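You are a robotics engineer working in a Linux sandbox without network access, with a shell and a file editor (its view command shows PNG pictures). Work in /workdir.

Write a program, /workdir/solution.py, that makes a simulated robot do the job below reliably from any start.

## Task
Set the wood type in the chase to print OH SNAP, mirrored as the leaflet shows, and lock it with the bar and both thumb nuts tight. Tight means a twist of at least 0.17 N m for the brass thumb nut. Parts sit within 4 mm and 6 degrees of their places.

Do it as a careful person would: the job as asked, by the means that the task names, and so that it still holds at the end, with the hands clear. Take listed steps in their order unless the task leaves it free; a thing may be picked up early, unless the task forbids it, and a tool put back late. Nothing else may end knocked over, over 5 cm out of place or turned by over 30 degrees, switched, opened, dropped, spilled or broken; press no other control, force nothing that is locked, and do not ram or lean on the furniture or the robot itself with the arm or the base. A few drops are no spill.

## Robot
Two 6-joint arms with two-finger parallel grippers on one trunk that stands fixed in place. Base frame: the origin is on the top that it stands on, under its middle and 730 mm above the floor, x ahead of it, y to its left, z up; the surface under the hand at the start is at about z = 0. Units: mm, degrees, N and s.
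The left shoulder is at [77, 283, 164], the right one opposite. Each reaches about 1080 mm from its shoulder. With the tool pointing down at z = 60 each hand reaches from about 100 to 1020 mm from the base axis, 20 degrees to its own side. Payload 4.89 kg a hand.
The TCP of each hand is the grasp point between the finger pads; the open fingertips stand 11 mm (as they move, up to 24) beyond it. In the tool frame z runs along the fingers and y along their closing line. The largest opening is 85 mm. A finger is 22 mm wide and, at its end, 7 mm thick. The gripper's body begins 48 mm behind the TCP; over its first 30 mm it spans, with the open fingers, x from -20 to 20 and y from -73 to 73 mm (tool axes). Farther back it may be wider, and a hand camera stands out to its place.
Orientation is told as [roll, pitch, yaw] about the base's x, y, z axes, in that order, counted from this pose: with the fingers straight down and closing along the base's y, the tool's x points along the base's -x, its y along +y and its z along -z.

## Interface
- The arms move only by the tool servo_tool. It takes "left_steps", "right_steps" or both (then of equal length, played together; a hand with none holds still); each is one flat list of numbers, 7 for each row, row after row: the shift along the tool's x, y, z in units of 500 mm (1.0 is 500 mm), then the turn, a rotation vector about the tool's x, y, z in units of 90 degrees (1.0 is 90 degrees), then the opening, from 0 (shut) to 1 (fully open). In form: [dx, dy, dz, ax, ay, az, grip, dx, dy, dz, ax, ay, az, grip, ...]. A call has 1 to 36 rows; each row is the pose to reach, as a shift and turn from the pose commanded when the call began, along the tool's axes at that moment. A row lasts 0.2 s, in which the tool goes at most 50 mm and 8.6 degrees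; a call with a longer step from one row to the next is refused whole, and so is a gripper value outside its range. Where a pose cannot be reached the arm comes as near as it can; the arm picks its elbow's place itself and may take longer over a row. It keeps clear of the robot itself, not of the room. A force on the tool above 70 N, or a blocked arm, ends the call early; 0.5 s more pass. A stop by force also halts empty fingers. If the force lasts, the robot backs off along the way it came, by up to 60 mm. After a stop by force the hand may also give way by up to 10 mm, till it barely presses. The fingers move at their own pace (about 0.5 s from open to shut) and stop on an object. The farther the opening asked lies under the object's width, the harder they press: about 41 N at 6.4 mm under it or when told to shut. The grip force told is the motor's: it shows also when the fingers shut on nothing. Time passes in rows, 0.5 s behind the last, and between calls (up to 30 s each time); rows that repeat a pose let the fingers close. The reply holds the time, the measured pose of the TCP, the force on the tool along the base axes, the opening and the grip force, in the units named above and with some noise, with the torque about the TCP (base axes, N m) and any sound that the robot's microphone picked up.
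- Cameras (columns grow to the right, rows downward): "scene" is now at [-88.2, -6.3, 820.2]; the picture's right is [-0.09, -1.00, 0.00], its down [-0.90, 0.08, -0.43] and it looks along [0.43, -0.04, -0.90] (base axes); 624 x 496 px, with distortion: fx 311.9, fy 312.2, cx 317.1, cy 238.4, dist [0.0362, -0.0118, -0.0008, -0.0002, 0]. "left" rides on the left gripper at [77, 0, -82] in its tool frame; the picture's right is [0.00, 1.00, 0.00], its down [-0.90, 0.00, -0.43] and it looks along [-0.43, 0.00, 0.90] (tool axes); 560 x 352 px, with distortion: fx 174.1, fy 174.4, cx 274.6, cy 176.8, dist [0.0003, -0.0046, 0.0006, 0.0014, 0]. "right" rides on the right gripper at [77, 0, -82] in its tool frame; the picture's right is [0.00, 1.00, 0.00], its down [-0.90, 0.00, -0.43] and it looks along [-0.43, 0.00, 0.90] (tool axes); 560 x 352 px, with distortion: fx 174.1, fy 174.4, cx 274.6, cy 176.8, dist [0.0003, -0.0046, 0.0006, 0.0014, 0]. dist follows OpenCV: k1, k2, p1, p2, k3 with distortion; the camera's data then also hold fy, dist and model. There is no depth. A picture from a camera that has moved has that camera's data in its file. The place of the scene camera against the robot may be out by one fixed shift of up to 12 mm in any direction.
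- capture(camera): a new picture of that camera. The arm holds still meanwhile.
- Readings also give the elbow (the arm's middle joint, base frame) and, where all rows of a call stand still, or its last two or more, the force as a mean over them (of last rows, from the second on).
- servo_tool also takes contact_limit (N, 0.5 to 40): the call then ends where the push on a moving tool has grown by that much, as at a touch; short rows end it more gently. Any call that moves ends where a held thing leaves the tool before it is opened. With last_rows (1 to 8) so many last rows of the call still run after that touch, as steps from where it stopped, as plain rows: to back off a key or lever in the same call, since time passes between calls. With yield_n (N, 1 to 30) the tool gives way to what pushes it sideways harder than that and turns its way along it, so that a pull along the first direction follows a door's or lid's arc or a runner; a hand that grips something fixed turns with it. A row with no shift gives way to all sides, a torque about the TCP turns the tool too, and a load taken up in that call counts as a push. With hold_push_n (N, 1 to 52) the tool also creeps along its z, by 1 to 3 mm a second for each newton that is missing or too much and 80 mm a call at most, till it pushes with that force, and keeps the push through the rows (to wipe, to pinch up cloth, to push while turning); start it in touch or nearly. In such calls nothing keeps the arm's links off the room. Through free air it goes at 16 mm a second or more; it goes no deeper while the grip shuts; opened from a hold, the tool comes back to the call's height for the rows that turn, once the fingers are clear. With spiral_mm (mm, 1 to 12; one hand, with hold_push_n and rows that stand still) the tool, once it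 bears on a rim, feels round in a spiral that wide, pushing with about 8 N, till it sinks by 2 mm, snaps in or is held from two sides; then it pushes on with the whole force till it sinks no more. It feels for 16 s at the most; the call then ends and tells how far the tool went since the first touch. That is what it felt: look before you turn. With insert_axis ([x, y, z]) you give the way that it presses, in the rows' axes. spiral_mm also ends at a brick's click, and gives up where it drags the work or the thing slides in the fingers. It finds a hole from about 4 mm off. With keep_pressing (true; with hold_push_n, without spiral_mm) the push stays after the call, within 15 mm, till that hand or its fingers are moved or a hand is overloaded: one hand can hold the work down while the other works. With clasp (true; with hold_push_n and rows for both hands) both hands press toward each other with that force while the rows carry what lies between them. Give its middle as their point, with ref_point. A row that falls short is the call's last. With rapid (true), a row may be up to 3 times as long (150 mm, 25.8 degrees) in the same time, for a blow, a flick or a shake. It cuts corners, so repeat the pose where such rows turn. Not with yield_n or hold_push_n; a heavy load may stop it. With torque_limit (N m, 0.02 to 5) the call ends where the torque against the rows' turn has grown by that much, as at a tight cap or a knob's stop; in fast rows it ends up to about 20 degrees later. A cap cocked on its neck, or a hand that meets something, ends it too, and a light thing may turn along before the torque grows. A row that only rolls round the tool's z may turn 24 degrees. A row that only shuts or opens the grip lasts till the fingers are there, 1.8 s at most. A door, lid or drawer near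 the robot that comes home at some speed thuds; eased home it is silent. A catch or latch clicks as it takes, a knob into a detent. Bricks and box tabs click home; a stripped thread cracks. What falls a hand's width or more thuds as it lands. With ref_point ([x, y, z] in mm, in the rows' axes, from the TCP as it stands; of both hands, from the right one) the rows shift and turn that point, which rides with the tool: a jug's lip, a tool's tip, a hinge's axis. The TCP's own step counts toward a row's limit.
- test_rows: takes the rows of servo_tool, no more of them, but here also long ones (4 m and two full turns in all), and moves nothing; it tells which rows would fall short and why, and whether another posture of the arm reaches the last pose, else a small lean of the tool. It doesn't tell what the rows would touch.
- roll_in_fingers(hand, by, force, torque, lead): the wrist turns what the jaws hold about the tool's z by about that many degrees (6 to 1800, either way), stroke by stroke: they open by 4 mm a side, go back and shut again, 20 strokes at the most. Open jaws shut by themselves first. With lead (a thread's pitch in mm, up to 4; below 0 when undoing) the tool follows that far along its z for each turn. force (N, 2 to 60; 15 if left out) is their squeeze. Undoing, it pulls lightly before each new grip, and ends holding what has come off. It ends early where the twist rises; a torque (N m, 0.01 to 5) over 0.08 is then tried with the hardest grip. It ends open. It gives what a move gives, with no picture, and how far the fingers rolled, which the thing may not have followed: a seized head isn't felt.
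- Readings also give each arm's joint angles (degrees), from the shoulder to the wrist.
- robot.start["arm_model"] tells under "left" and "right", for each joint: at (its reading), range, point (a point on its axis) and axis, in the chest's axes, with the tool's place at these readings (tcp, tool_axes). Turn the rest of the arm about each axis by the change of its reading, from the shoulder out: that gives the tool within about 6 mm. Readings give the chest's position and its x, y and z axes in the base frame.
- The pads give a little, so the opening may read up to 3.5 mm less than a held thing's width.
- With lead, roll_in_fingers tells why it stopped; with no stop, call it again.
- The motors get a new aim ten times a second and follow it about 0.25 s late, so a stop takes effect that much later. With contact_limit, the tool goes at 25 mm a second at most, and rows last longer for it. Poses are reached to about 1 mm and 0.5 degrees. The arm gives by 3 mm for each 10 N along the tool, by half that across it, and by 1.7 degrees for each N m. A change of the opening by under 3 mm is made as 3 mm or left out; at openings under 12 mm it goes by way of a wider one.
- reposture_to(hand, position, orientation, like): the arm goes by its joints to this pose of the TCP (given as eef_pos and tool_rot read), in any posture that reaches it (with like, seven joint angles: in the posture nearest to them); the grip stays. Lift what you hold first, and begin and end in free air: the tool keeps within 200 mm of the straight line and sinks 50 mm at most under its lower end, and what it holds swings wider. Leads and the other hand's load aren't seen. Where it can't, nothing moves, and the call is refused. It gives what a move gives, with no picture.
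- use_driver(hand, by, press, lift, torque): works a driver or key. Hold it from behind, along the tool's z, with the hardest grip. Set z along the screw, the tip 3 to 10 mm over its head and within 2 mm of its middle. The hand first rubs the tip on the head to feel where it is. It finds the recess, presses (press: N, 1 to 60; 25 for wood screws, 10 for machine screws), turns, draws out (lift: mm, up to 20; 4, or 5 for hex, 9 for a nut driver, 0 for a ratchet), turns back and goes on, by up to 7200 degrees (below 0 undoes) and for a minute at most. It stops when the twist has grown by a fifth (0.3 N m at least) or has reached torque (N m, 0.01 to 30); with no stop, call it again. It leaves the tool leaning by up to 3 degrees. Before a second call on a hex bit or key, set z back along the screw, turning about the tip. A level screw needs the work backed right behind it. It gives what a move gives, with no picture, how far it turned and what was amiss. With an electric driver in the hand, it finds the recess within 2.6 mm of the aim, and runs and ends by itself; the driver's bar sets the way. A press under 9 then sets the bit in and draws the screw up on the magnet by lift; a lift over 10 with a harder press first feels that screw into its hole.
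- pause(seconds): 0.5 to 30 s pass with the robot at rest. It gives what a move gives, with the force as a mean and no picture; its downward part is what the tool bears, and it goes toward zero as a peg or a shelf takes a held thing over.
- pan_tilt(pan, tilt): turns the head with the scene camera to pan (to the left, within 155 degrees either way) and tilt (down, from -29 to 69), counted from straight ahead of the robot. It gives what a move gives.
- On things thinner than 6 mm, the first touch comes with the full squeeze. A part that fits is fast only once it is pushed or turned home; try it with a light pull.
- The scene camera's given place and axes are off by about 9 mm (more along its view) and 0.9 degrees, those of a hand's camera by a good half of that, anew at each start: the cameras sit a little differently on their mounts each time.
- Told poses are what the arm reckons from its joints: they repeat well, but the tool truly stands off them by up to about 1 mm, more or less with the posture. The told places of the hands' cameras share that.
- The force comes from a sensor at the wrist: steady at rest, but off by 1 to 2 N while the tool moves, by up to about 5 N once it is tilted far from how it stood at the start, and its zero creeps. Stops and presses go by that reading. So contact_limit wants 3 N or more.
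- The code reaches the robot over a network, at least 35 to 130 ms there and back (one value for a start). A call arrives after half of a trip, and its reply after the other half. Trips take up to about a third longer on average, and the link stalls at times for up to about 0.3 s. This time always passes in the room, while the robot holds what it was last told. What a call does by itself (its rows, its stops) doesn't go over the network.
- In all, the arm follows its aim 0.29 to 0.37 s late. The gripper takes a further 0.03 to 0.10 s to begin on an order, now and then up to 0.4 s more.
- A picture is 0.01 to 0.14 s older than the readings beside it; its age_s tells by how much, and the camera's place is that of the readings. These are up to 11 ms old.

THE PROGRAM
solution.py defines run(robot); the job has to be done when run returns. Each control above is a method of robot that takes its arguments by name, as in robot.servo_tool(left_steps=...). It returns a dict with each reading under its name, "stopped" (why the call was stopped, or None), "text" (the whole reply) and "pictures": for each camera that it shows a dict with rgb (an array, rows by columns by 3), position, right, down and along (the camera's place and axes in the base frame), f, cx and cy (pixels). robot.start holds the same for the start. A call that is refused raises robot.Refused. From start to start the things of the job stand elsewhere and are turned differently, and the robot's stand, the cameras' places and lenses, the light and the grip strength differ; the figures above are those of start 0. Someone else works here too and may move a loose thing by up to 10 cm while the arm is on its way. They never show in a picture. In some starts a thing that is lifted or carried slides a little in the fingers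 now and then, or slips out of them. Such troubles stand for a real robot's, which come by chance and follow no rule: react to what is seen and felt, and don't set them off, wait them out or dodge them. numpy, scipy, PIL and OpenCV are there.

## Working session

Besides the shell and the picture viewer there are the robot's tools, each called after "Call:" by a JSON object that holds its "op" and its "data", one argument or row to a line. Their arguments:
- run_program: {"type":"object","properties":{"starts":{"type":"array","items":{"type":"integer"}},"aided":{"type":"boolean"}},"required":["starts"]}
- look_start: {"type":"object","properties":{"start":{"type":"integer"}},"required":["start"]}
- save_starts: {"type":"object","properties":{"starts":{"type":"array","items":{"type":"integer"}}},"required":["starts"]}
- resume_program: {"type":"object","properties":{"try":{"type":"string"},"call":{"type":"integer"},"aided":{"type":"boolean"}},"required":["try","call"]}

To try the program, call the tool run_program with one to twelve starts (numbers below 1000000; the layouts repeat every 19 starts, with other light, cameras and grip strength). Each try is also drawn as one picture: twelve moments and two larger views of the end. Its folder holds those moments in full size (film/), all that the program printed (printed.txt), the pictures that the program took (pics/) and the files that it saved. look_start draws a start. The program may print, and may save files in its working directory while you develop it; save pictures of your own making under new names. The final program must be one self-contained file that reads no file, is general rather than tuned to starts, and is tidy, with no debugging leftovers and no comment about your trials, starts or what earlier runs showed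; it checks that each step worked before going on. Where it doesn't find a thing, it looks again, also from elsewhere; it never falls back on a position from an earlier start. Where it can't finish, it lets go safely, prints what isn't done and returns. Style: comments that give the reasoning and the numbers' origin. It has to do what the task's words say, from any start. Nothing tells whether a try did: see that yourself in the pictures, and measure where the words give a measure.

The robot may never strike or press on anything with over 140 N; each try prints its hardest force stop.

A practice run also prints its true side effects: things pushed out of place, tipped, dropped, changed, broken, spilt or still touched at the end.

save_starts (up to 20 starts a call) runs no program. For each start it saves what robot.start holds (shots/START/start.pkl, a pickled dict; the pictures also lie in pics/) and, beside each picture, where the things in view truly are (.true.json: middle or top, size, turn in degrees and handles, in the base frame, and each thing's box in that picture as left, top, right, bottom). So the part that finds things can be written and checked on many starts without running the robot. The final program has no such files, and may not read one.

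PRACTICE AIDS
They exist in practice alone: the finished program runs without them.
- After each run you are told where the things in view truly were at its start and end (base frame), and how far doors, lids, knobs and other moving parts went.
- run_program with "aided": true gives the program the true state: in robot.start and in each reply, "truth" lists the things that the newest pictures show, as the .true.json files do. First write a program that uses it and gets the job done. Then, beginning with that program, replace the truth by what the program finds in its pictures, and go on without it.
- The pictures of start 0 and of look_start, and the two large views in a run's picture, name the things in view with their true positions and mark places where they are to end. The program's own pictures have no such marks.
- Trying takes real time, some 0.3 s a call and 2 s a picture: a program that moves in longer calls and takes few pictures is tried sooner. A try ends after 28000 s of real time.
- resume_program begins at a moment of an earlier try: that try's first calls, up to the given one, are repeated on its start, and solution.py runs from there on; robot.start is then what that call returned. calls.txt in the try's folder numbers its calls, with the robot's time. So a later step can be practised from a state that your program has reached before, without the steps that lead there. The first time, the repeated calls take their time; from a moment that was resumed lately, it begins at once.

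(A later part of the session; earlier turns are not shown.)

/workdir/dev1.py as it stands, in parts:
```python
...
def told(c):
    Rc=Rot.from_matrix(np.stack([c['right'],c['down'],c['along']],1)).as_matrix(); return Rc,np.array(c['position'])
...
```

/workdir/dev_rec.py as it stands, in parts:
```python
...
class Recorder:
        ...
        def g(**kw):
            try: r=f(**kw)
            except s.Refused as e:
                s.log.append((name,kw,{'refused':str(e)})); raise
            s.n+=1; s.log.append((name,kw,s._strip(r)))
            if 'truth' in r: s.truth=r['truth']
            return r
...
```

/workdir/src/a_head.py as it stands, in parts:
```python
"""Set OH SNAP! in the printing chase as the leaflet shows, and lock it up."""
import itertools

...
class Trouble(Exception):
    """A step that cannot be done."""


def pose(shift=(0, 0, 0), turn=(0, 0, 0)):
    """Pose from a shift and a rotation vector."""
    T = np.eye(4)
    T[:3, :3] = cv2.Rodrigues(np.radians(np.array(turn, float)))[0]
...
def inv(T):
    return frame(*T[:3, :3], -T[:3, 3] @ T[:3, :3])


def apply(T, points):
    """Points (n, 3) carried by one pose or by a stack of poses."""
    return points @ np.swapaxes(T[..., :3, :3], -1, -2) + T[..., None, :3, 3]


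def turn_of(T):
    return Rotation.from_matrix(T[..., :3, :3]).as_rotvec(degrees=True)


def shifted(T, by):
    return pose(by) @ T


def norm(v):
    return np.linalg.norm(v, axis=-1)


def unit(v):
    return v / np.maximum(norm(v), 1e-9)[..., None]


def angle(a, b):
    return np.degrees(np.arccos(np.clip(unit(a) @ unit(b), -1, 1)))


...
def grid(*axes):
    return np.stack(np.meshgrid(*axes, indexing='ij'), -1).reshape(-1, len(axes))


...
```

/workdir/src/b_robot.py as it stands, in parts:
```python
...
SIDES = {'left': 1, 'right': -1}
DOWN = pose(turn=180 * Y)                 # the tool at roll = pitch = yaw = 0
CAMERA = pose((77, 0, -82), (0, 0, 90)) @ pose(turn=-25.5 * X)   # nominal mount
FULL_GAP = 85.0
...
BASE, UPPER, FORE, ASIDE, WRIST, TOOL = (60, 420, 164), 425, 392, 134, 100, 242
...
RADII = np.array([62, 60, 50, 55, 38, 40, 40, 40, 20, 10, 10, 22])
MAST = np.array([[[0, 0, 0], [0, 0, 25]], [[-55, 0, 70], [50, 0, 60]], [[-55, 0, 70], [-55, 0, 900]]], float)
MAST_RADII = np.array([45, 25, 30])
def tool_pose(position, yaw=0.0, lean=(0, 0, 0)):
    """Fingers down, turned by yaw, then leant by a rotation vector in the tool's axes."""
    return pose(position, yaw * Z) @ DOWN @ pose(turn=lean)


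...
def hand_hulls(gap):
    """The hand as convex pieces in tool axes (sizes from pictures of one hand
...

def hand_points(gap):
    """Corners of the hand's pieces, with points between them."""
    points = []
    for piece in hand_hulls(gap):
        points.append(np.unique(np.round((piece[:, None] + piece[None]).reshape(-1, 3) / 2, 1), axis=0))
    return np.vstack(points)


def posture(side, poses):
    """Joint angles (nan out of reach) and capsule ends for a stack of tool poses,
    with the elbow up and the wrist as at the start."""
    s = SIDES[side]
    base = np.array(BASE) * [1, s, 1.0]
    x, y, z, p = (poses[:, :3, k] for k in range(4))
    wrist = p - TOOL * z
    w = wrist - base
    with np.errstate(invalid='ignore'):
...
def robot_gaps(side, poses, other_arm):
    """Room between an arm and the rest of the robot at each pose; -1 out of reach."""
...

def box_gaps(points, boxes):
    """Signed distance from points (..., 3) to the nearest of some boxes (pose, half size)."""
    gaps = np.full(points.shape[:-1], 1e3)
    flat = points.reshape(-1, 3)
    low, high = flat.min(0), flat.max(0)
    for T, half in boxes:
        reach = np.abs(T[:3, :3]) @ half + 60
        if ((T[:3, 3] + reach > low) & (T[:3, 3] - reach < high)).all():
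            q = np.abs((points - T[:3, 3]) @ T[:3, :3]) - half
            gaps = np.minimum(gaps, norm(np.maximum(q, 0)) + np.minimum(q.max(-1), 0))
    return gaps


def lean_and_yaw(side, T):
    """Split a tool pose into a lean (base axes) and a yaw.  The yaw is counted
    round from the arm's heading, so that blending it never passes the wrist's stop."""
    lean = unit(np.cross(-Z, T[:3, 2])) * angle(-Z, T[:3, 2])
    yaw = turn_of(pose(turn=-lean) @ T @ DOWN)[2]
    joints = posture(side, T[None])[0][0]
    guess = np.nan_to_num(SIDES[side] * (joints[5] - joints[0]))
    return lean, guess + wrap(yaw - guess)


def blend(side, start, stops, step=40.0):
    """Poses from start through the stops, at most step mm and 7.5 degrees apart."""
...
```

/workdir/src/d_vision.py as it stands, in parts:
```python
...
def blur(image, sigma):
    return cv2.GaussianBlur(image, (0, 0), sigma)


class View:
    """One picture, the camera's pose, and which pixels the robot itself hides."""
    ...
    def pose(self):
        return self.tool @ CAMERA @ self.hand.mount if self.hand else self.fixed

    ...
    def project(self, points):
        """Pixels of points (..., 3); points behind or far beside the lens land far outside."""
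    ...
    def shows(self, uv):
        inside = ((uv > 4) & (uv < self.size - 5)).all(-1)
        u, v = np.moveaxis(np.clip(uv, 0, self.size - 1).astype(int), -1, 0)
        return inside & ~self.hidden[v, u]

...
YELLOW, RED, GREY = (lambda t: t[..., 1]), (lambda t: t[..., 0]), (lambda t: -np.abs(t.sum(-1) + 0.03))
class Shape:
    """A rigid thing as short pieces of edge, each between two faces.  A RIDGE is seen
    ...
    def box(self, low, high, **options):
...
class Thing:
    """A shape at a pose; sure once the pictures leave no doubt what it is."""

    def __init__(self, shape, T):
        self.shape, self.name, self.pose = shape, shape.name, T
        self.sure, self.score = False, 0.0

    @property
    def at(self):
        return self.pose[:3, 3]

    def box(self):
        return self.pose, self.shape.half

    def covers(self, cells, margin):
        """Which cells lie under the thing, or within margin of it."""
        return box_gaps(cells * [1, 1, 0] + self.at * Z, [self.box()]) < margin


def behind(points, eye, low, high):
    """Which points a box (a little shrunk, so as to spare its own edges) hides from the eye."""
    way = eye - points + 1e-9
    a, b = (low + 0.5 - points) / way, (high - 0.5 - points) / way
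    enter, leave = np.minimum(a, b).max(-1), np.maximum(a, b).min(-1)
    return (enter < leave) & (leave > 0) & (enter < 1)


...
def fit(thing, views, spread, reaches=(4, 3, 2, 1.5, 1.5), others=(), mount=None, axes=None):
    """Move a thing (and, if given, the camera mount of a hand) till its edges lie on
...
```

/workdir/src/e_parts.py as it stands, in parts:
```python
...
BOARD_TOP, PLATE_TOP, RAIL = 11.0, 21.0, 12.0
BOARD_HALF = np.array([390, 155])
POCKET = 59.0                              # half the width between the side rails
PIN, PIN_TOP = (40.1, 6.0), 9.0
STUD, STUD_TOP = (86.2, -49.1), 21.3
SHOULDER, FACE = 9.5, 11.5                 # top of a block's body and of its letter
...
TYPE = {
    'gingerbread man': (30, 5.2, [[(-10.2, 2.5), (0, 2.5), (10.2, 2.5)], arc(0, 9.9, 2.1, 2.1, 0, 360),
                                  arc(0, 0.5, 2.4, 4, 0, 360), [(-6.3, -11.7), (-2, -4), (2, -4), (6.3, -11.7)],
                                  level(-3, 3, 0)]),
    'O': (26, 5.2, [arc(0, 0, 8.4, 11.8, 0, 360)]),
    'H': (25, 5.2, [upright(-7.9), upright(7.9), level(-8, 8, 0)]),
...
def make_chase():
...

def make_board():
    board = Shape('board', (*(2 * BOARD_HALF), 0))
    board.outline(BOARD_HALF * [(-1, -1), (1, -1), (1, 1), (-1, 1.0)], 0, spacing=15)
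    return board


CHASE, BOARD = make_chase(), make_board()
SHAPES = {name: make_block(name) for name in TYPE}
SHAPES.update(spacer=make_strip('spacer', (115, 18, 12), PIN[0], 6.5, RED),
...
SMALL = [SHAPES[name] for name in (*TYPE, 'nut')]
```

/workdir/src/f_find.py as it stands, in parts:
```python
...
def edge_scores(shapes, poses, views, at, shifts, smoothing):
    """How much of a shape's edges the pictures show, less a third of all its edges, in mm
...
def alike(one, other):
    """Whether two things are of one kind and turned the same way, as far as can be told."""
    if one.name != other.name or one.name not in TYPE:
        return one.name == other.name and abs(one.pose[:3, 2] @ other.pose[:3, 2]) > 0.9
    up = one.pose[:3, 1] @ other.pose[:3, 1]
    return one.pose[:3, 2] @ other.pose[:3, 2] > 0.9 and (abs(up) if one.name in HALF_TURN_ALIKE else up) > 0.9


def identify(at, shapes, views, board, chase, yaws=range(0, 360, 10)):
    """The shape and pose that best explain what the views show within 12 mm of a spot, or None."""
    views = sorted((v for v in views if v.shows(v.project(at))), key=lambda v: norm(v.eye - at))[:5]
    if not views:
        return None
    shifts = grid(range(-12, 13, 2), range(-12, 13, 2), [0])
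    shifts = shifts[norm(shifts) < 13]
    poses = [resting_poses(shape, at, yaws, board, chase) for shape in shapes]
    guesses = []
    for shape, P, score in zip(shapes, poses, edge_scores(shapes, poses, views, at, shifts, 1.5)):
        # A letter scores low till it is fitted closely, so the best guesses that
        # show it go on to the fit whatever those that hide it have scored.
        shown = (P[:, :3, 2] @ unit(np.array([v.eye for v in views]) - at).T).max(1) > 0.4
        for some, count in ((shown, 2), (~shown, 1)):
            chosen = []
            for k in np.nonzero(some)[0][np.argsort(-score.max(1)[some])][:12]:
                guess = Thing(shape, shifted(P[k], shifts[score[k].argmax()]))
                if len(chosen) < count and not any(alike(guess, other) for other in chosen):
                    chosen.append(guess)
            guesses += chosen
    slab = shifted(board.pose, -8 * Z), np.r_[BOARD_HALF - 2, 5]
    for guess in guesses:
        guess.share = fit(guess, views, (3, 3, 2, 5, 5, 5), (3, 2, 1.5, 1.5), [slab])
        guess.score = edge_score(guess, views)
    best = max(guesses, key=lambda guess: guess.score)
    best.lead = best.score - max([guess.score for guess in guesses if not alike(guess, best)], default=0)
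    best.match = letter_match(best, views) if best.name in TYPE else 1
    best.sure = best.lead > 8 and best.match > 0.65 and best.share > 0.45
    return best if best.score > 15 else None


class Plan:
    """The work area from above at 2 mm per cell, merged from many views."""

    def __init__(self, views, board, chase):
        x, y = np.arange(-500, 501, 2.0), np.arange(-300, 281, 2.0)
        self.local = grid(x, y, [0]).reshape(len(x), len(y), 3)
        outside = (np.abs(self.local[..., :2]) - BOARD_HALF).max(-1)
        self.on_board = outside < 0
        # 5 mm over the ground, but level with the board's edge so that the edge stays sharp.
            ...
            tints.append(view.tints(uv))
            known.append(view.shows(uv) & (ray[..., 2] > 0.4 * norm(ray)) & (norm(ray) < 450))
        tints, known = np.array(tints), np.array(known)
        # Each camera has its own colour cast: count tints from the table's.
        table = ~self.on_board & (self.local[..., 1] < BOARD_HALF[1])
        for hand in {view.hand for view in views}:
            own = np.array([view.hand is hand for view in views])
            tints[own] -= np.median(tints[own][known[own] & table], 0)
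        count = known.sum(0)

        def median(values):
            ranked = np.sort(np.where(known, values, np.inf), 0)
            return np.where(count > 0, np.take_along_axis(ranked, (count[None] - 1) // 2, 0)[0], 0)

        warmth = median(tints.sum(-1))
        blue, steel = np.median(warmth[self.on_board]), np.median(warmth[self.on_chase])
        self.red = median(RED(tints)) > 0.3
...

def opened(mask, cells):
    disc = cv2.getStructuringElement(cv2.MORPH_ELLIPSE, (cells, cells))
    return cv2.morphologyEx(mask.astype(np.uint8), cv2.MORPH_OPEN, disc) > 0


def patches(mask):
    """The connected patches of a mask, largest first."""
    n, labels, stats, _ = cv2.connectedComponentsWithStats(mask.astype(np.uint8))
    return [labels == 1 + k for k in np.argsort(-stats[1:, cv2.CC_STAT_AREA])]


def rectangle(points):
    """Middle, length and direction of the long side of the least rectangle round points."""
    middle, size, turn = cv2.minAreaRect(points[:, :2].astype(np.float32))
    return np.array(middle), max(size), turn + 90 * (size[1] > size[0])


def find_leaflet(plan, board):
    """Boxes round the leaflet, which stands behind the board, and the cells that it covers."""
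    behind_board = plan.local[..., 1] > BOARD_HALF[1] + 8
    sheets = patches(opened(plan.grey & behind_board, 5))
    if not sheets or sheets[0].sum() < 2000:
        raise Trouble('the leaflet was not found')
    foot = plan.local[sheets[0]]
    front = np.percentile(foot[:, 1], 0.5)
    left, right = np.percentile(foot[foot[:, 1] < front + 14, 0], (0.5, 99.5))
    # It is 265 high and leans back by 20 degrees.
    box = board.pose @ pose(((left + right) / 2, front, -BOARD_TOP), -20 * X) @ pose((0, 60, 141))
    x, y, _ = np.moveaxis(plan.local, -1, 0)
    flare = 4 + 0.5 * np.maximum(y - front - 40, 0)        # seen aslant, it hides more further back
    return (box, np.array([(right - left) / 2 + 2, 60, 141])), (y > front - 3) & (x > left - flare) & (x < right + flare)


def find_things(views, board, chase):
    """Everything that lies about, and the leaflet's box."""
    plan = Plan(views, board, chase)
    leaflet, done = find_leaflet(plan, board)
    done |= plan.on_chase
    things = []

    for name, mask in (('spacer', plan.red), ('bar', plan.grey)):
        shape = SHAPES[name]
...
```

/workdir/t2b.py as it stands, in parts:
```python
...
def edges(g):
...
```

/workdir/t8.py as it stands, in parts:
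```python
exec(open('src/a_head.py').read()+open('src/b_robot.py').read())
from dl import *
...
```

```bash
cd /workdir; python - <<'E'
s=open('src/f_find.py').read()
a=s.index("    guesses = []\n    for shape, P, score");b=s.index("    slab = ")
s=s[:a]+'''    showing, hiding = [], []
    for shape, P, score in zip(shapes, poses, edge_scores(shapes, poses, views, at, shifts, 1.5)):
        # A letter scores low till it is fitted closely, so the best guesses that
        # show it go on to the fit whatever those that hide it have scored.
        shown = (P[:, :3, 2] @ unit(np.array([v.eye for v in views]) - at).T).max(1) > 0.4
        for some, guesses in ((shown, showing), (~shown, hiding)):
            chosen = []
            for k in np.nonzero(some)[0][np.argsort(-score.max(1)[some])][:12]:
                guess = Thing(shape, shifted(P[k], shifts[score[k].argmax()]))
                guess.score = score[k].max()
                if len(chosen) < 2 and not any(alike(guess, other) for other in chosen):
                    chosen.append(guess)
            guesses += chosen
    guesses = sorted(showing, key=lambda g: -g.score)[:12] + sorted(hiding, key=lambda g: -g.score)[:4]
'''+s[b:]
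s=s.replace("key=lambda v: norm(v.eye - at))[:5]","key=lambda v: norm(v.eye - at))[:4]")
s=s.replace("(3, 3, 2, 5, 5, 5), (3, 2, 1.5, 1.5), [slab])","(5, 5, 3, 5, 5, 5), (3, 3, 2, 1.5, 1.5), [slab])")
s=s.replace("best.lead > 8 and best.match > 0.65 and best.share > 0.45","best.lead > 5 and best.match > 0.7 and best.share > 0.4")
a=s.index("class Plan:");b=s.index("        count = known.sum(0)")
s=s[:a]+'''def opened(mask, cells):
    disc = cv2.getStructuringElement(cv2.MORPH_ELLIPSE, (cells, cells))
    return cv2.morphologyEx(mask.astype(np.uint8), cv2.MORPH_OPEN, disc) > 0


def patches(mask):
    """The connected patches of a mask, largest first."""
    _, labels, stats, _ = cv2.connectedComponentsWithStats(mask.astype(np.uint8))
    return [labels == 1 + k for k in np.argsort(-stats[1:, cv2.CC_STAT_AREA])[:12]]


def rectangle(points, z):
    """Pose and size of the least rectangle round some points, with x along its
    long side and y away from the robot."""
    middle, size, turn = cv2.minAreaRect(points[:, :2].astype(np.float32))
    return pose((*middle, z), ((turn + 90 * (size[1] > size[0])) % 180 - 180) * Z), np.sort(size)[::-1]


def tints_at(cells, views):
    """The tints that each view shows at some cells, and where they count."""
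    tints, known = [], []
    for view in views:
        uv, ray = view.project(cells), view.eye - cells
        tints.append(view.tints(uv))
        known.append(view.shows(uv) & (ray[..., 2] > 0.4 * norm(ray)) & (norm(ray) < (450 if view.hand else 2000)))
    return np.array(tints), np.array(known)


def median(values, known):
    """Median over the views, so that what stands above a cell drops out; 0 where none saw it."""
    count = known.sum(0)
    ranked = np.sort(np.where(known, values, np.inf), 0)
    return np.where(count > 0, np.take_along_axis(ranked, (count[None] - 1) // 2, 0)[0], 0)


def find_board(views, z):
    """The blue board, and the chase as the large gap in it (or None), in a level cut at z."""
    x, y = np.arange(0, 900, 2.0), np.arange(-800, 800, 2.0)
    cells = grid(x, y, [z]).reshape(len(x), len(y), 3)
    tints, known = tints_at(cells, views)
    # Red over blue is about -0.45 on the board, 0 on steel and 0.45 on the table.
    blue = patches(opened(cv2.medianBlur((median(tints.sum(-1), known) < -0.22).astype(np.uint8), 5), 3))
    if not blue or blue[0].sum() < 5000:
        return None, None
    board = Thing(BOARD, rectangle(cells[blue[0]], BOARD_TOP)[0])
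    hull = np.zeros(blue[0].shape, np.uint8)
    cv2.fillConvexPoly(hull, cv2.convexHull(cv2.findNonZero(blue[0].astype(np.uint8))), 1)
    for gap in patches(opened((hull > 0) & ~blue[0] & known.any(0), 35)):
        T, size = rectangle(cells[gap], PLATE_TOP)
        if np.abs(size - 2 * CHASE.half[:2]).max() < 35:
            return board, Thing(CHASE, T)
    return board, None


class Plan:
    """The work area from above at 2 mm per cell, sorted by colour."""

    def __init__(self, views, board, chase):
        x, y = np.arange(-500, 501, 2.0), np.arange(-300, 281, 2.0)
        self.local = grid(x, y, [0]).reshape(len(x), len(y), 3)
        outside = (np.abs(self.local[..., :2]) - BOARD_HALF).max(-1)
        on_chase = chase.covers(apply(board.pose, self.local), 2)
        # 5 mm over the ground, but level with the board's edge so that the edge stays sharp.
        self.local[..., 2] = np.clip(-outside / 4, 5 - BOARD_TOP, 5) + on_chase * (PLATE_TOP - BOARD_TOP)
        self.cells = apply(board.pose, self.local)
        tints, known = tints_at(self.cells, views)
        # Each camera has its own colour cast: count tints from the table's.
        table = (outside > 0) & (self.local[..., 1] < BOARD_HALF[1])
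        for hand in {view.hand for view in views}:
            own = np.array([view.hand is hand for view in views])
            tints[own] -= np.median(tints[own][known[own] & table], 0)
        warmth = median(tints.sum(-1), known)
        blue, steel = np.median(warmth[outside < 0]), np.median(warmth[chase.covers(self.cells, 0) & (warmth < -0.2)])
        self.red = median(RED(tints), known) > 0.3
        self.grey = (np.abs(warmth - steel) < 0.4 * (steel - blue)) & ~chase.covers(self.cells, 6)
        # The table's own tints scatter by 0.03.
        self.odd = known.any(0) & np.select(
            [chase.covers(self.cells, 6), outside < 0],
            [warmth > steel / 2, warmth > (blue + steel) / 2], median(norm(tints), known) > 0.08)


'''+s[s.index("def find_leaflet"):]
a=s.index("def find_things")
s=s[:a]+'''def find_things(views, board, chase, fixed):
    """Everything that lies about besides the fixed things, and the leaflet's box."""
    plan = Plan(views, board, chase)
    leaflet, done = find_leaflet(plan, board)
    for thing in fixed:
        done |= thing.covers(plan.cells, 14)
    things = []
    for name, mask in (('spacer', plan.red), ('bar', plan.grey)):
        shape = SHAPES[name]
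        for patch in patches(opened(mask & ~done, 5)):
            T, size = rectangle(plan.cells[patch], 15)
            if abs(size[0] / shape.half[0] - 2) < 0.5 and size[1] < 60:
                thing = identify(T[:3, 3], [shape], views, board, chase, turn_of(T)[2] + np.arange(-4, 5, 2))
                if thing:
                    things.append(thing)
                    done |= thing.covers(plan.cells, 6)
                    break
    rest = opened(cv2.medianBlur((plan.odd & ~done).astype(np.uint8), 3), 5)
    while True:
        depth = blur(cv2.distanceTransform((rest & ~done).astype(np.uint8), cv2.DIST_L2, 5), 2)
        if depth.max() < 2.3:              # the narrowest block gives 3 cells
            return things, leaflet
        at = plan.cells[np.unravel_index(depth.argmax(), depth.shape)] + 8 * Z
        thing = identify(at, SMALL, views, board, chase)
        done |= norm(plan.cells - at) < 18
        if thing and all(norm(thing.at - other.at) > 14 for other in things + fixed):
            things.append(thing)
            done |= thing.covers(plan.cells, 10)


'''
open('src/f_find.py','w').write(s)

s=open('src/e_parts.py').read()
a=s.index("def make_board");b=s.index("SHAPES = ")
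s=s[:a]+"CHASE, BOARD = make_chase(), Shape('board', (*(2 * BOARD_HALF), 0))\n"+s[b:]
s=s.rstrip()+'''


def row(names, y, gap=0.4):
    """Places for a line of type, set from the right rail leftward as the leaflet shows.
    The last block goes in the middle of what room is left."""
    places, edge = [], POCKET
    for name in names:
        half = SHAPES[name].half[0]
        x = (edge - POCKET) / 2 if name == names[-1] else edge - gap - half
        places.append((name, pose((x, y, FACE))))
        edge = x - half
    return places


# The leaflet's steps in their order, with each part's place in the chase.  The
# first line stands midway between spacer and back rail, the second against the spacer.
STEPS = [('spacer', pose((0, PIN[1], 6))),
         *row(('gingerbread man', 'O', 'H', 'snowflake'), 32.9),
         *row(('S', 'N', 'A', 'P', '!'), PIN[1] - 26),
         ('bar', pose((0, STUD[1], 6))),
         ('nut', pose((STUD[0], STUD[1], 17))), ('nut', pose((-STUD[0], STUD[1], 17)))]


'''
open('src/e_parts.py','w').write(s)

s=open('src/b_robot.py').read()
a=s.index("def hand_points");b=s.index("def posture")
s=s[:a]+'''@functools.lru_cache(None)
def hand_points(gap):
    """Corners of the hand's pieces, with points between them; densest on the fingertips."""
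    points = []
    for k, piece in enumerate(hand_hulls(gap)):
        for t in (0, 0.25, 0.5) if k in (0, 4) else (0, 0.5):
            points.append((t * piece[:, None] + (1 - t) * piece[None]).reshape(-1, 3))
    return np.unique(np.round(np.vstack(points), 1), axis=0)


'''+s[b:]
a=s.index("def box_gaps");b=s.index("def lean_and_yaw")
s=s[:a]+'''def box_gaps(points, boxes):
    """Signed distance from points (..., 3) to the nearest of some boxes (pose, half size), up to 80."""
    flat = points.reshape(-1, 3)
    gaps = np.full(len(flat), 80.0)
    x, y, z = flat.T.copy()
    for T, half in boxes:
        (a, b, c), (u, v, w) = T[:3, 3], np.abs(T[:3, :3]) @ half + 80
        near = np.nonzero((np.abs(z - c) < w) & (np.abs(y - b) < v) & (np.abs(x - a) < u))[0]
        q = np.abs((flat[near] - T[:3, 3]) @ T[:3, :3]) - half
        gaps[near] = np.minimum(gaps[near], norm(np.maximum(q, 0)) + np.minimum(q.max(-1), 0))
    return gaps.reshape(points.shape[:-1])


def room_gaps(side, poses, points, boxes):
    """Room between the boxes and an arm with these points on its tool, at each pose."""
    links = np.nan_to_num(posture(side, poses)[1][:, 3:8], nan=1000)
    along = links[:, :, :1] + np.linspace(0, 1, 5)[:, None] * (links[:, :, 1:] - links[:, :, :1])
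    return np.minimum((box_gaps(along, boxes).min(2) - RADII[3:8]).min(1),
                      box_gaps(apply(poses, points), boxes).min(1))


'''+s[b:]
open('src/b_robot.py','w').write(s)
s=open('src/a_head.py').read()
s=s.replace("import itertools","import functools\nimport itertools")
s=s.replace('''    """A step that cannot be done."""
''','''    """A step that cannot be done."""


class Setback(Exception):
    """A step that went wrong and may be tried again."""
''')
open('src/a_head.py','w').write(s)
E
cat > src/c_hand.py <<'E'
class Hand:
    """One arm: plays poses as rows and keeps the pose commanded (aim) and read (told)."""

    def __init__(self, robot, side):
        self.robot, self.side = robot, side
        self.read(robot.start)
        self.aim = self.told
        self.opening = min(self.gap, FULL_GAP)
        self.mount = np.eye(4)             # how the camera really sits on its mount
        self.heading = None                # where it is parked; None while it works
        self.held, self.grasp = None, None     # a thing, and its pose in the tool's axes

    def read(self, reply):
        self.told = pose(reply[self.side + '_eef_pos'])
        self.told[:3, :3] = Rotation.from_euler(
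            'xyz', reply[self.side + '_tool_rot'], degrees=True).as_matrix() @ DOWN[:3, :3]
        self.gap = reply[self.side + '_finger_gap']
        self.force = np.array(reply[self.side + '_force'])
        self.torque = np.array(reply[self.side + '_torque'])

    def rows(self, poses):
        steps = inv(self.aim) @ np.array(poses)
        rows = np.column_stack([steps[:, :3, 3] / 500, turn_of(steps) / 90,
                                np.full(len(steps), self.opening / FULL_GAP)])
        return {self.side + '_steps': rows.ravel().tolist()}

    def calls(self, poses):
        """Cut poses into calls of at most 36 rows and under half a turn each."""
        start, part, turned = self.aim, [], 0
        for T in poses:
            step = norm(turn_of(inv(start) @ T))
            if len(part) == 36 or turned + step > 170:
                yield part
                part, turned = [], 0
            start, part, turned = T, part + [T], turned + step
        yield part

    def can_play(self, poses):
        """Ask the robot itself whether it would follow these poses."""
        sample = np.unique(np.linspace(0, len(poses) - 1, 36).astype(int))
        try:
            return 'fall short' not in self.robot.test_rows(**self.rows(poses[sample]))['text']
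        except self.robot.Refused:         # too long to be tested
            return True

    def play(self, poses, opening=None, **options):
        """Run the poses; returns why the motion was stopped, or None."""
        if opening is not None:
            self.opening = float(np.clip(opening, 0, FULL_GAP))
        for part in list(self.calls(poses)):
            reply = self.robot.servo_tool(**self.rows(part), **options)
            self.read(reply)
            off = inv(part[-1]) @ self.told
            if reply['stopped'] or norm(off[:3, 3]) > 5 or norm(turn_of(off)) > 3 or 'hold_push_n' in options:
                self.aim = self.told
                log('stop', self.side, reply['stopped'], off[:3, 3], self.force)  # dbg
                return reply['stopped'] or (None if 'hold_push_n' in options else 'fell short')
            # Rows count from the pose commanded, which is not told after a stop; the
            # readings scatter round it by 0.3 mm, so let them correct it gradually.
            self.aim = part[-1] @ pose(0.25 * off[:3, 3], 0.25 * turn_of(off)) if norm(self.force) < 6 else part[-1]
        return None

    def move(self, goal, step=40.0, **options):
        """Straight to the goal; the last row is repeated so that the arm settles."""
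        poses = list(blend(self.side, self.aim, [goal], step))
        return self.play(poses + poses[-1:], **options)

    def feel(self, goal):
        """Creep toward the goal; True if something was met.  The limit is well over
        the 2 N that the sensor errs by, and 6 mm a second keeps the overshoot small."""
        return bool(self.move(goal, step=1.2, contact_limit=5))

    def grip(self, opening):
        self.play([self.aim] * 4, opening)

    def arm(self):
        return posture(self.side, self.told[None])[1][0]

    def points(self):
        """Points on the hand and on what it holds, in tool axes."""
        points = hand_points(round(self.gap))
        if self.held:
            points = np.vstack([points, apply(self.grasp, self.held.shape.edges[::3, :3])])
        return points

    def parked(self, heading):
        """Folded up high and turned outward by heading, out of the other arm's way."""
        s = SIDES[self.side]
        return pose(np.array(BASE) * [1, s, 0], s * heading * Z) @ tool_pose((380, -s * ASIDE, 380))


E
cat > src/g_cell.py <<'E'
# ------------------------------------------------------- moving and looking round

HEADINGS = (40, 90, 10, 130, 155)          # where the idle arm may be parked
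SELF_ROOM = 28                             # what the controller keeps between the links


def viewpoints(at):
    """Tool poses that turn the camera on a spot: from all round, steep or slanting, near or far."""
    poses, costs = [], []
    for side, slant, distance, swing in grid(range(0, 360, 30), (15, 30, 42), (160, 230), (0, -30, 30)):
        eye = at + distance * (pose(turn=side * Z) @ pose(turn=slant * Y))[:3, 2]
        T = tool_pose((0, 0, 0), side + 180 + swing, (25.5 - slant) * Y)
        poses.append(shifted(T, eye - (T @ CAMERA)[:3, 3]))
        costs.append(distance / 50 + abs(swing) / 50)
    return np.array(poses), np.array(costs)


class Cell:
    """The two arms and what is known of the table.  One arm works at a time."""

    def __init__(self, robot):
        self.robot = robot
        self.hands = [Hand(robot, side) for side in SIDES]
        self.board = self.chase = self.leaflet = None
        self.loose, self.fixed = [], []    # things that lie about, and things that are set
        self.random = np.random.default_rng(0)

    def other(self, hand):
        return self.hands[hand is self.hands[0]]

    def boxes(self, but=None):
        """All that the arms must keep off."""
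        boxes = [(pose(-50 * Z), np.array([3000, 3000, 50]))]
        if self.chase:
            B, C = self.board.pose, self.chase.pose
            boxes += [(B @ pose(-20 * Z), np.r_[BOARD_HALF, 20]), (C @ pose(-10 * Z), CHASE.half), self.leaflet]
            boxes += [(C @ pose((low + high) / 2), (high - low) / 2) for low, high in CHASE.solids]
            for s in (-1, 1):
                boxes.append((C @ pose((s * STUD[0], STUD[1], 0)), np.array([3, 3, STUD_TOP])))
                # Past the surveyed area stands clutter: low at first, further out another leaflet.
                boxes += [(B @ pose((s * (near + 400), 0, 0)), np.array([400, 600, top]))
                          for near, top in ((530, 60), (690, 270))]
        return boxes + [thing.box() for thing in self.loose + self.fixed if thing is not but]

    def parkings(self, hand, poses):
        """Headings of the idle arm, the present one first, and for each the poses that it leaves in reach."""
        idle = self.other(hand)
        headings = sorted(HEADINGS, key=lambda heading: heading != idle.heading)
        arms = posture(idle.side, np.array([idle.parked(heading) for heading in headings]))[1]
        return headings, np.array([robot_gaps(hand.side, poses, arm)[0] > SELF_ROOM for arm in arms])

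    def routes(self, hand, goal):
        """Lists of stops toward a goal: straight, then up and over, then by chance places."""
        start = hand.aim
        yield [goal]
        for z in (100, 170, 260, 350):
            up, over = (shifted(T, max(0, z - T[2, 3]) * Z) for T in (start, goal))
            yield from ([up, goal], [over, goal], [up, over, goal])
        for _ in range(150):
            place = self.random.uniform((220, -350, 130), (420, 350, 360))
            ends = [T @ pose(-self.random.choice([0, 50, 110]) * Z) for T in (start, goal)]
            turned = [shifted(T, place - T[:3, 3]) for T in ends]
            yield [ends[0], *[turned, turned[:1], turned[1:]][self.random.integers(3)], ends[1], goal]

    def route(self, hand, goal):
        """The first route that keeps clear of the robot and the room, or None."""
        idle, boxes, points = self.other(hand).arm(), self.boxes(), hand.points()
        ends = np.array([hand.aim, goal])
        # Where the way begins or ends in a tight place, that much room has to do.
        self_room = min(SELF_ROOM, robot_gaps(hand.side, ends, idle)[0][0] - 2)
        room = np.minimum(10, room_gaps(hand.side, ends, points, boxes) - 1)
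        if robot_gaps(hand.side, ends, idle)[0][1] < self_room:
            return None
        for stops in self.routes(hand, goal):
            poses = blend(hand.side, hand.aim, stops, 20)
            gaps, joints, _ = robot_gaps(hand.side, np.vstack([ends[:1], poses]), idle)
            if gaps[1:].min() < max(self_room, 0) or np.abs(np.diff(joints, axis=0)).max() > 25:
                continue
            need = np.minimum(10, (room + 0.05 * norm(poses[:, None, :3, 3] - ends[:, :3, 3])).min(1))
            if (room_gaps(hand.side, poses, points, boxes) >= need).all() and (gaps.min() > 70 or hand.can_play(poses)):
                return stops
        return None

    def travel(self, hand, goal):
        stops = self.route(hand, goal)
        if stops is None:
            return False
        hand.heading = None
        for stop in stops:
            if norm((stop - hand.aim).ravel()) > 0.01 and hand.move(stop):
                raise Setback('the arm was stopped on its way')
        return True

    def park(self, hand, heading=HEADINGS[0]):
        if hand.heading != heading:
            if not self.travel(hand, hand.parked(heading)):
                return False
            hand.heading = heading
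        return True

    def go(self, hand, goal, then=()):
        """Bring the tool to a pose, with the idle arm parked so that it and the poses
        that follow are in reach.  False if there is no way."""
        idle = self.other(hand)
        headings, free = self.parkings(hand, np.array([goal, *then]))
        for heading in np.array(headings)[free.all(1)][:3]:
            # This arm may have to make way before the idle one can turn.
            if self.park(idle, heading) or (self.park(hand) and self.park(idle, heading)):
                if self.travel(hand, goal):
                    return True
        log('no way', hand.side, goal[:3, 3])  # dbg
        return False

    def look(self, hand, margin=4):
        links = [*zip(hand.arm()[:3], RADII), *zip(self.other(hand).arm(), RADII), *zip(MAST, MAST_RADII)]
        return View(self.robot.capture(camera=hand.side)['pictures'][hand.side], hand, links, margin)

    def look_from(self, hand, wishes, margin=4):
        """Views from tool poses given over the chase as (x, y, z, yaw, lean); a pose that
        is out of reach is moved forward and up till it can be had."""
        views = []
        for x, y, z, yaw, lean in wishes:
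            for k in range(6):
                T = self.chase.pose @ tool_pose((x, y + 15 * k, z + 8 * k), 90 + yaw, lean * Y)
                if room_gaps(hand.side, T[None], hand.points(), self.boxes())[0] > 15 and self.go(hand, T):
                    views.append(self.look(hand, margin))
                    break
        return views

    def wake(self):
        """Lift both hands off the leaflet, park them and find the chase with the head."""
        for hand in self.hands:
            hand.move(shifted(hand.aim, (-20, 0, max(0, 350 - hand.aim[2, 3]))))
        for hand in self.hands:
            self.park(hand)
        links = [link for hand in self.hands for link in zip(hand.arm(), RADII)]
        for pan, tilt in (None, None), (0, 62), (20, 55), (-20, 55):
            if pan is not None:
                self.robot.pan_tilt(pan=pan, tilt=tilt)
            view = View(self.robot.capture(camera='scene')['pictures']['scene'], None, links)
            self.board, self.chase = find_board([view], BOARD_TOP + 5)
            if self.chase:
                # Till the leaflet is measured, take it for a wall all along the board.
                self.leaflet = (self.board.pose @ pose((0, BOARD_HALF[1], 0), -20 * X) @ pose((0, 60, 141)),
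                                np.array([600, 60, 141]))
                return
        raise Trouble('the chase was not found')

    def calibrate(self, hand):
        """Find the chase and the camera's true mount together, from views all round the chase."""
        s = SIDES[hand.side]
        views = self.look_from(hand, [
            (0, 15, 90, 0, 0), (0, -40, 75, 0, 22), (s * -25, -10, 90, s * 90, 0), (s * -70, -10, 75, s * 90, -20),
            (s * 25, -10, 90, s * -90, 0), (s * -27, -10, 75, s * -90, 20), (0, -25, 90, s * -170, 0)], 14)
        chase = find_board(views, PLATE_TOP)[1] or Thing(CHASE, self.chase.pose)
        share = fit(chase, views, (10, 10, 0.7, 0.1, 0.1, 3), (12, 12, 8, 8, 6, 4, 3, 2, 1.5, 1.5), mount=hand)
        log('calibrated', hand.side, len(views), share, chase.at, turn_of(chase.pose), hand.mount[:3, 3], turn_of(hand.mount))  # dbg
        if len(views) < 4 or share < 0.5:
            hand.mount = np.eye(4)
            return []
        self.chase = chase
        for view in views:
            view.mask(4)
        return views

    def sweep(self, hand):
        """Views of this hand's half of the table; the last ones look down by the arms' feet and the mast."""
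        s = SIDES[hand.side]
        return self.look_from(hand, [(-s * x, y, 150, s * yaw, 0) for x, y, yaw in (
            (-20, 50, 90), (110, 50, 90), (250, 50, 90), (390, 50, 90), (330, -70, 150), (300, -90, -90),
            (160, -90, -90), (20, -90, -90), (70, -130, -150), (110, -110, 130))])

    def survey(self, first=False):
        """Look over the whole table and list what lies about."""
        views = []
        self.loose = [thing for thing in self.loose if first]
        for hand in self.hands:
            if first:
                views += self.calibrate(hand) or self.calibrate(hand)
                if not any(view.hand is hand for view in views):
                    raise Trouble('the %s camera cannot make out the chase' % hand.side)
            views += self.sweep(hand)
        self.board = find_board(views, BOARD_TOP)[0] or self.board
        self.loose, self.leaflet = find_things(views, self.board, self.chase, self.fixed)
        names = [thing.name for thing in self.loose + self.fixed]
        for thing in self.loose:
            thing.sure &= names.count(thing.name) <= 1 + (thing.name == 'nut') and thing.shape in SMALL
        log('board', self.board.at, turn_of(self.board.pose))  # dbg
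        for thing in self.loose: report('survey', thing)  # dbg

    def next_view(self, at, views, facing):
        """Look at a spot from a new side, if possible one that sees a face with this normal."""
        poses, costs = viewpoints(at)
        eyes = (poses @ CAMERA)[:, :3, 3]
        ways = unit(eyes - at)
        for view in views:
            costs = costs + np.maximum(0, 50 - angle(ways, view.eye - at)) / 12
        costs = costs + np.maximum(0, angle(ways, facing) - 30) / 20
        T, half = self.leaflet
        costs[behind(apply(inv(T), eyes), apply(inv(T), at[None])[0], -half - 10, half + 10) & (at @ T[:3, 1] > T[:3, 3] @ T[:3, 1] - half[1] + 15)] = np.inf
        choices = []
        for hand in self.hands:
            free = self.parkings(hand, poses)[1]
            extra = (~free[0]) * 0.5 + (hand.heading is not None) * 0.7 + norm((poses - hand.aim)[:, :3, 0]) * 0.2
            choices += [(costs[k] + extra[k], hand, poses[k]) for k in np.nonzero(free.any(0) & (costs < np.inf))[0]]
        tries = 0
        for _, hand, T in sorted(choices, key=lambda choice: choice[0]):
            if room_gaps(hand.side, T[None], hand.points(), self.boxes())[0] > 12:
                if self.go(hand, T):
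                    return self.look(hand)
                tries += 1
                if tries == 6:
                    break
        return None

    def inspect(self, thing):
        """Look closely at a loose thing and put what is really there in its stead."""
        views, found = [], thing
        for count in range(1, 5):
            # Of an unread block, look at the side where its letter is thought to be.
            facing = found.pose[:3, 2] if found.name in TYPE and abs(found.pose[2, 2] + 1) > 0.5 else Z
            view = self.next_view(found.at, views, facing)
            if view is None:
                break
            views.append(view)
            if count > 1:
                if thing.shape in SMALL:
                    taken = [t.name for t in self.loose + self.fixed if t.sure and t is not thing and t.name in TYPE]
                    shapes, yaws = [s for s in SMALL if s.name not in taken], range(0, 360, 10)
                else:
                    heading = np.degrees(np.arctan2(found.pose[1, 0], found.pose[0, 0]))
                    shapes, yaws = [thing.shape], heading + np.arange(-4, 5, 2)
                found = identify(found.at, shapes, views, self.board, self.chase, yaws)
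                report('inspect %d' % count, found)  # dbg
                if found is None or found.sure:
                    break
        self.loose.remove(thing)
        if found:
            found.inspected = True
            self.loose.append(found)
        return found

    def locate(self, name):
        """The loose thing of this name, or else a block that cannot be read where it lies."""
        for surveys in range(3):
            if surveys:
                self.survey()
            while True:
                known = [t for t in self.loose if t.name == name and t.sure]
                if known:
                    return known[0]
                open_ones = [t for t in self.loose if not (t.sure or t.inspected)
                             and (t.name == name or (t.shape in SMALL and SHAPES[name] in SMALL))]
                if not open_ones:
                    break
                self.inspect(max(open_ones, key=lambda t: (t.name == name, t.score)))
            unread = [t for t in self.loose if not t.sure and t.score > 30 and
                      (t.name == name or (t.name in TYPE and name in TYPE and t.pose[2, 2] < 0.7))]
            if unread:
                return max(unread, key=lambda t: (t.name == name, t.score))
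        raise Trouble('the %s was not found' % name)


E
sed -i 's/self.sure, self.score = False, 0.0/self.sure, self.inspected, self.score = False, False, 0.0/' src/d_vision.py
```

```text
(no output)
```

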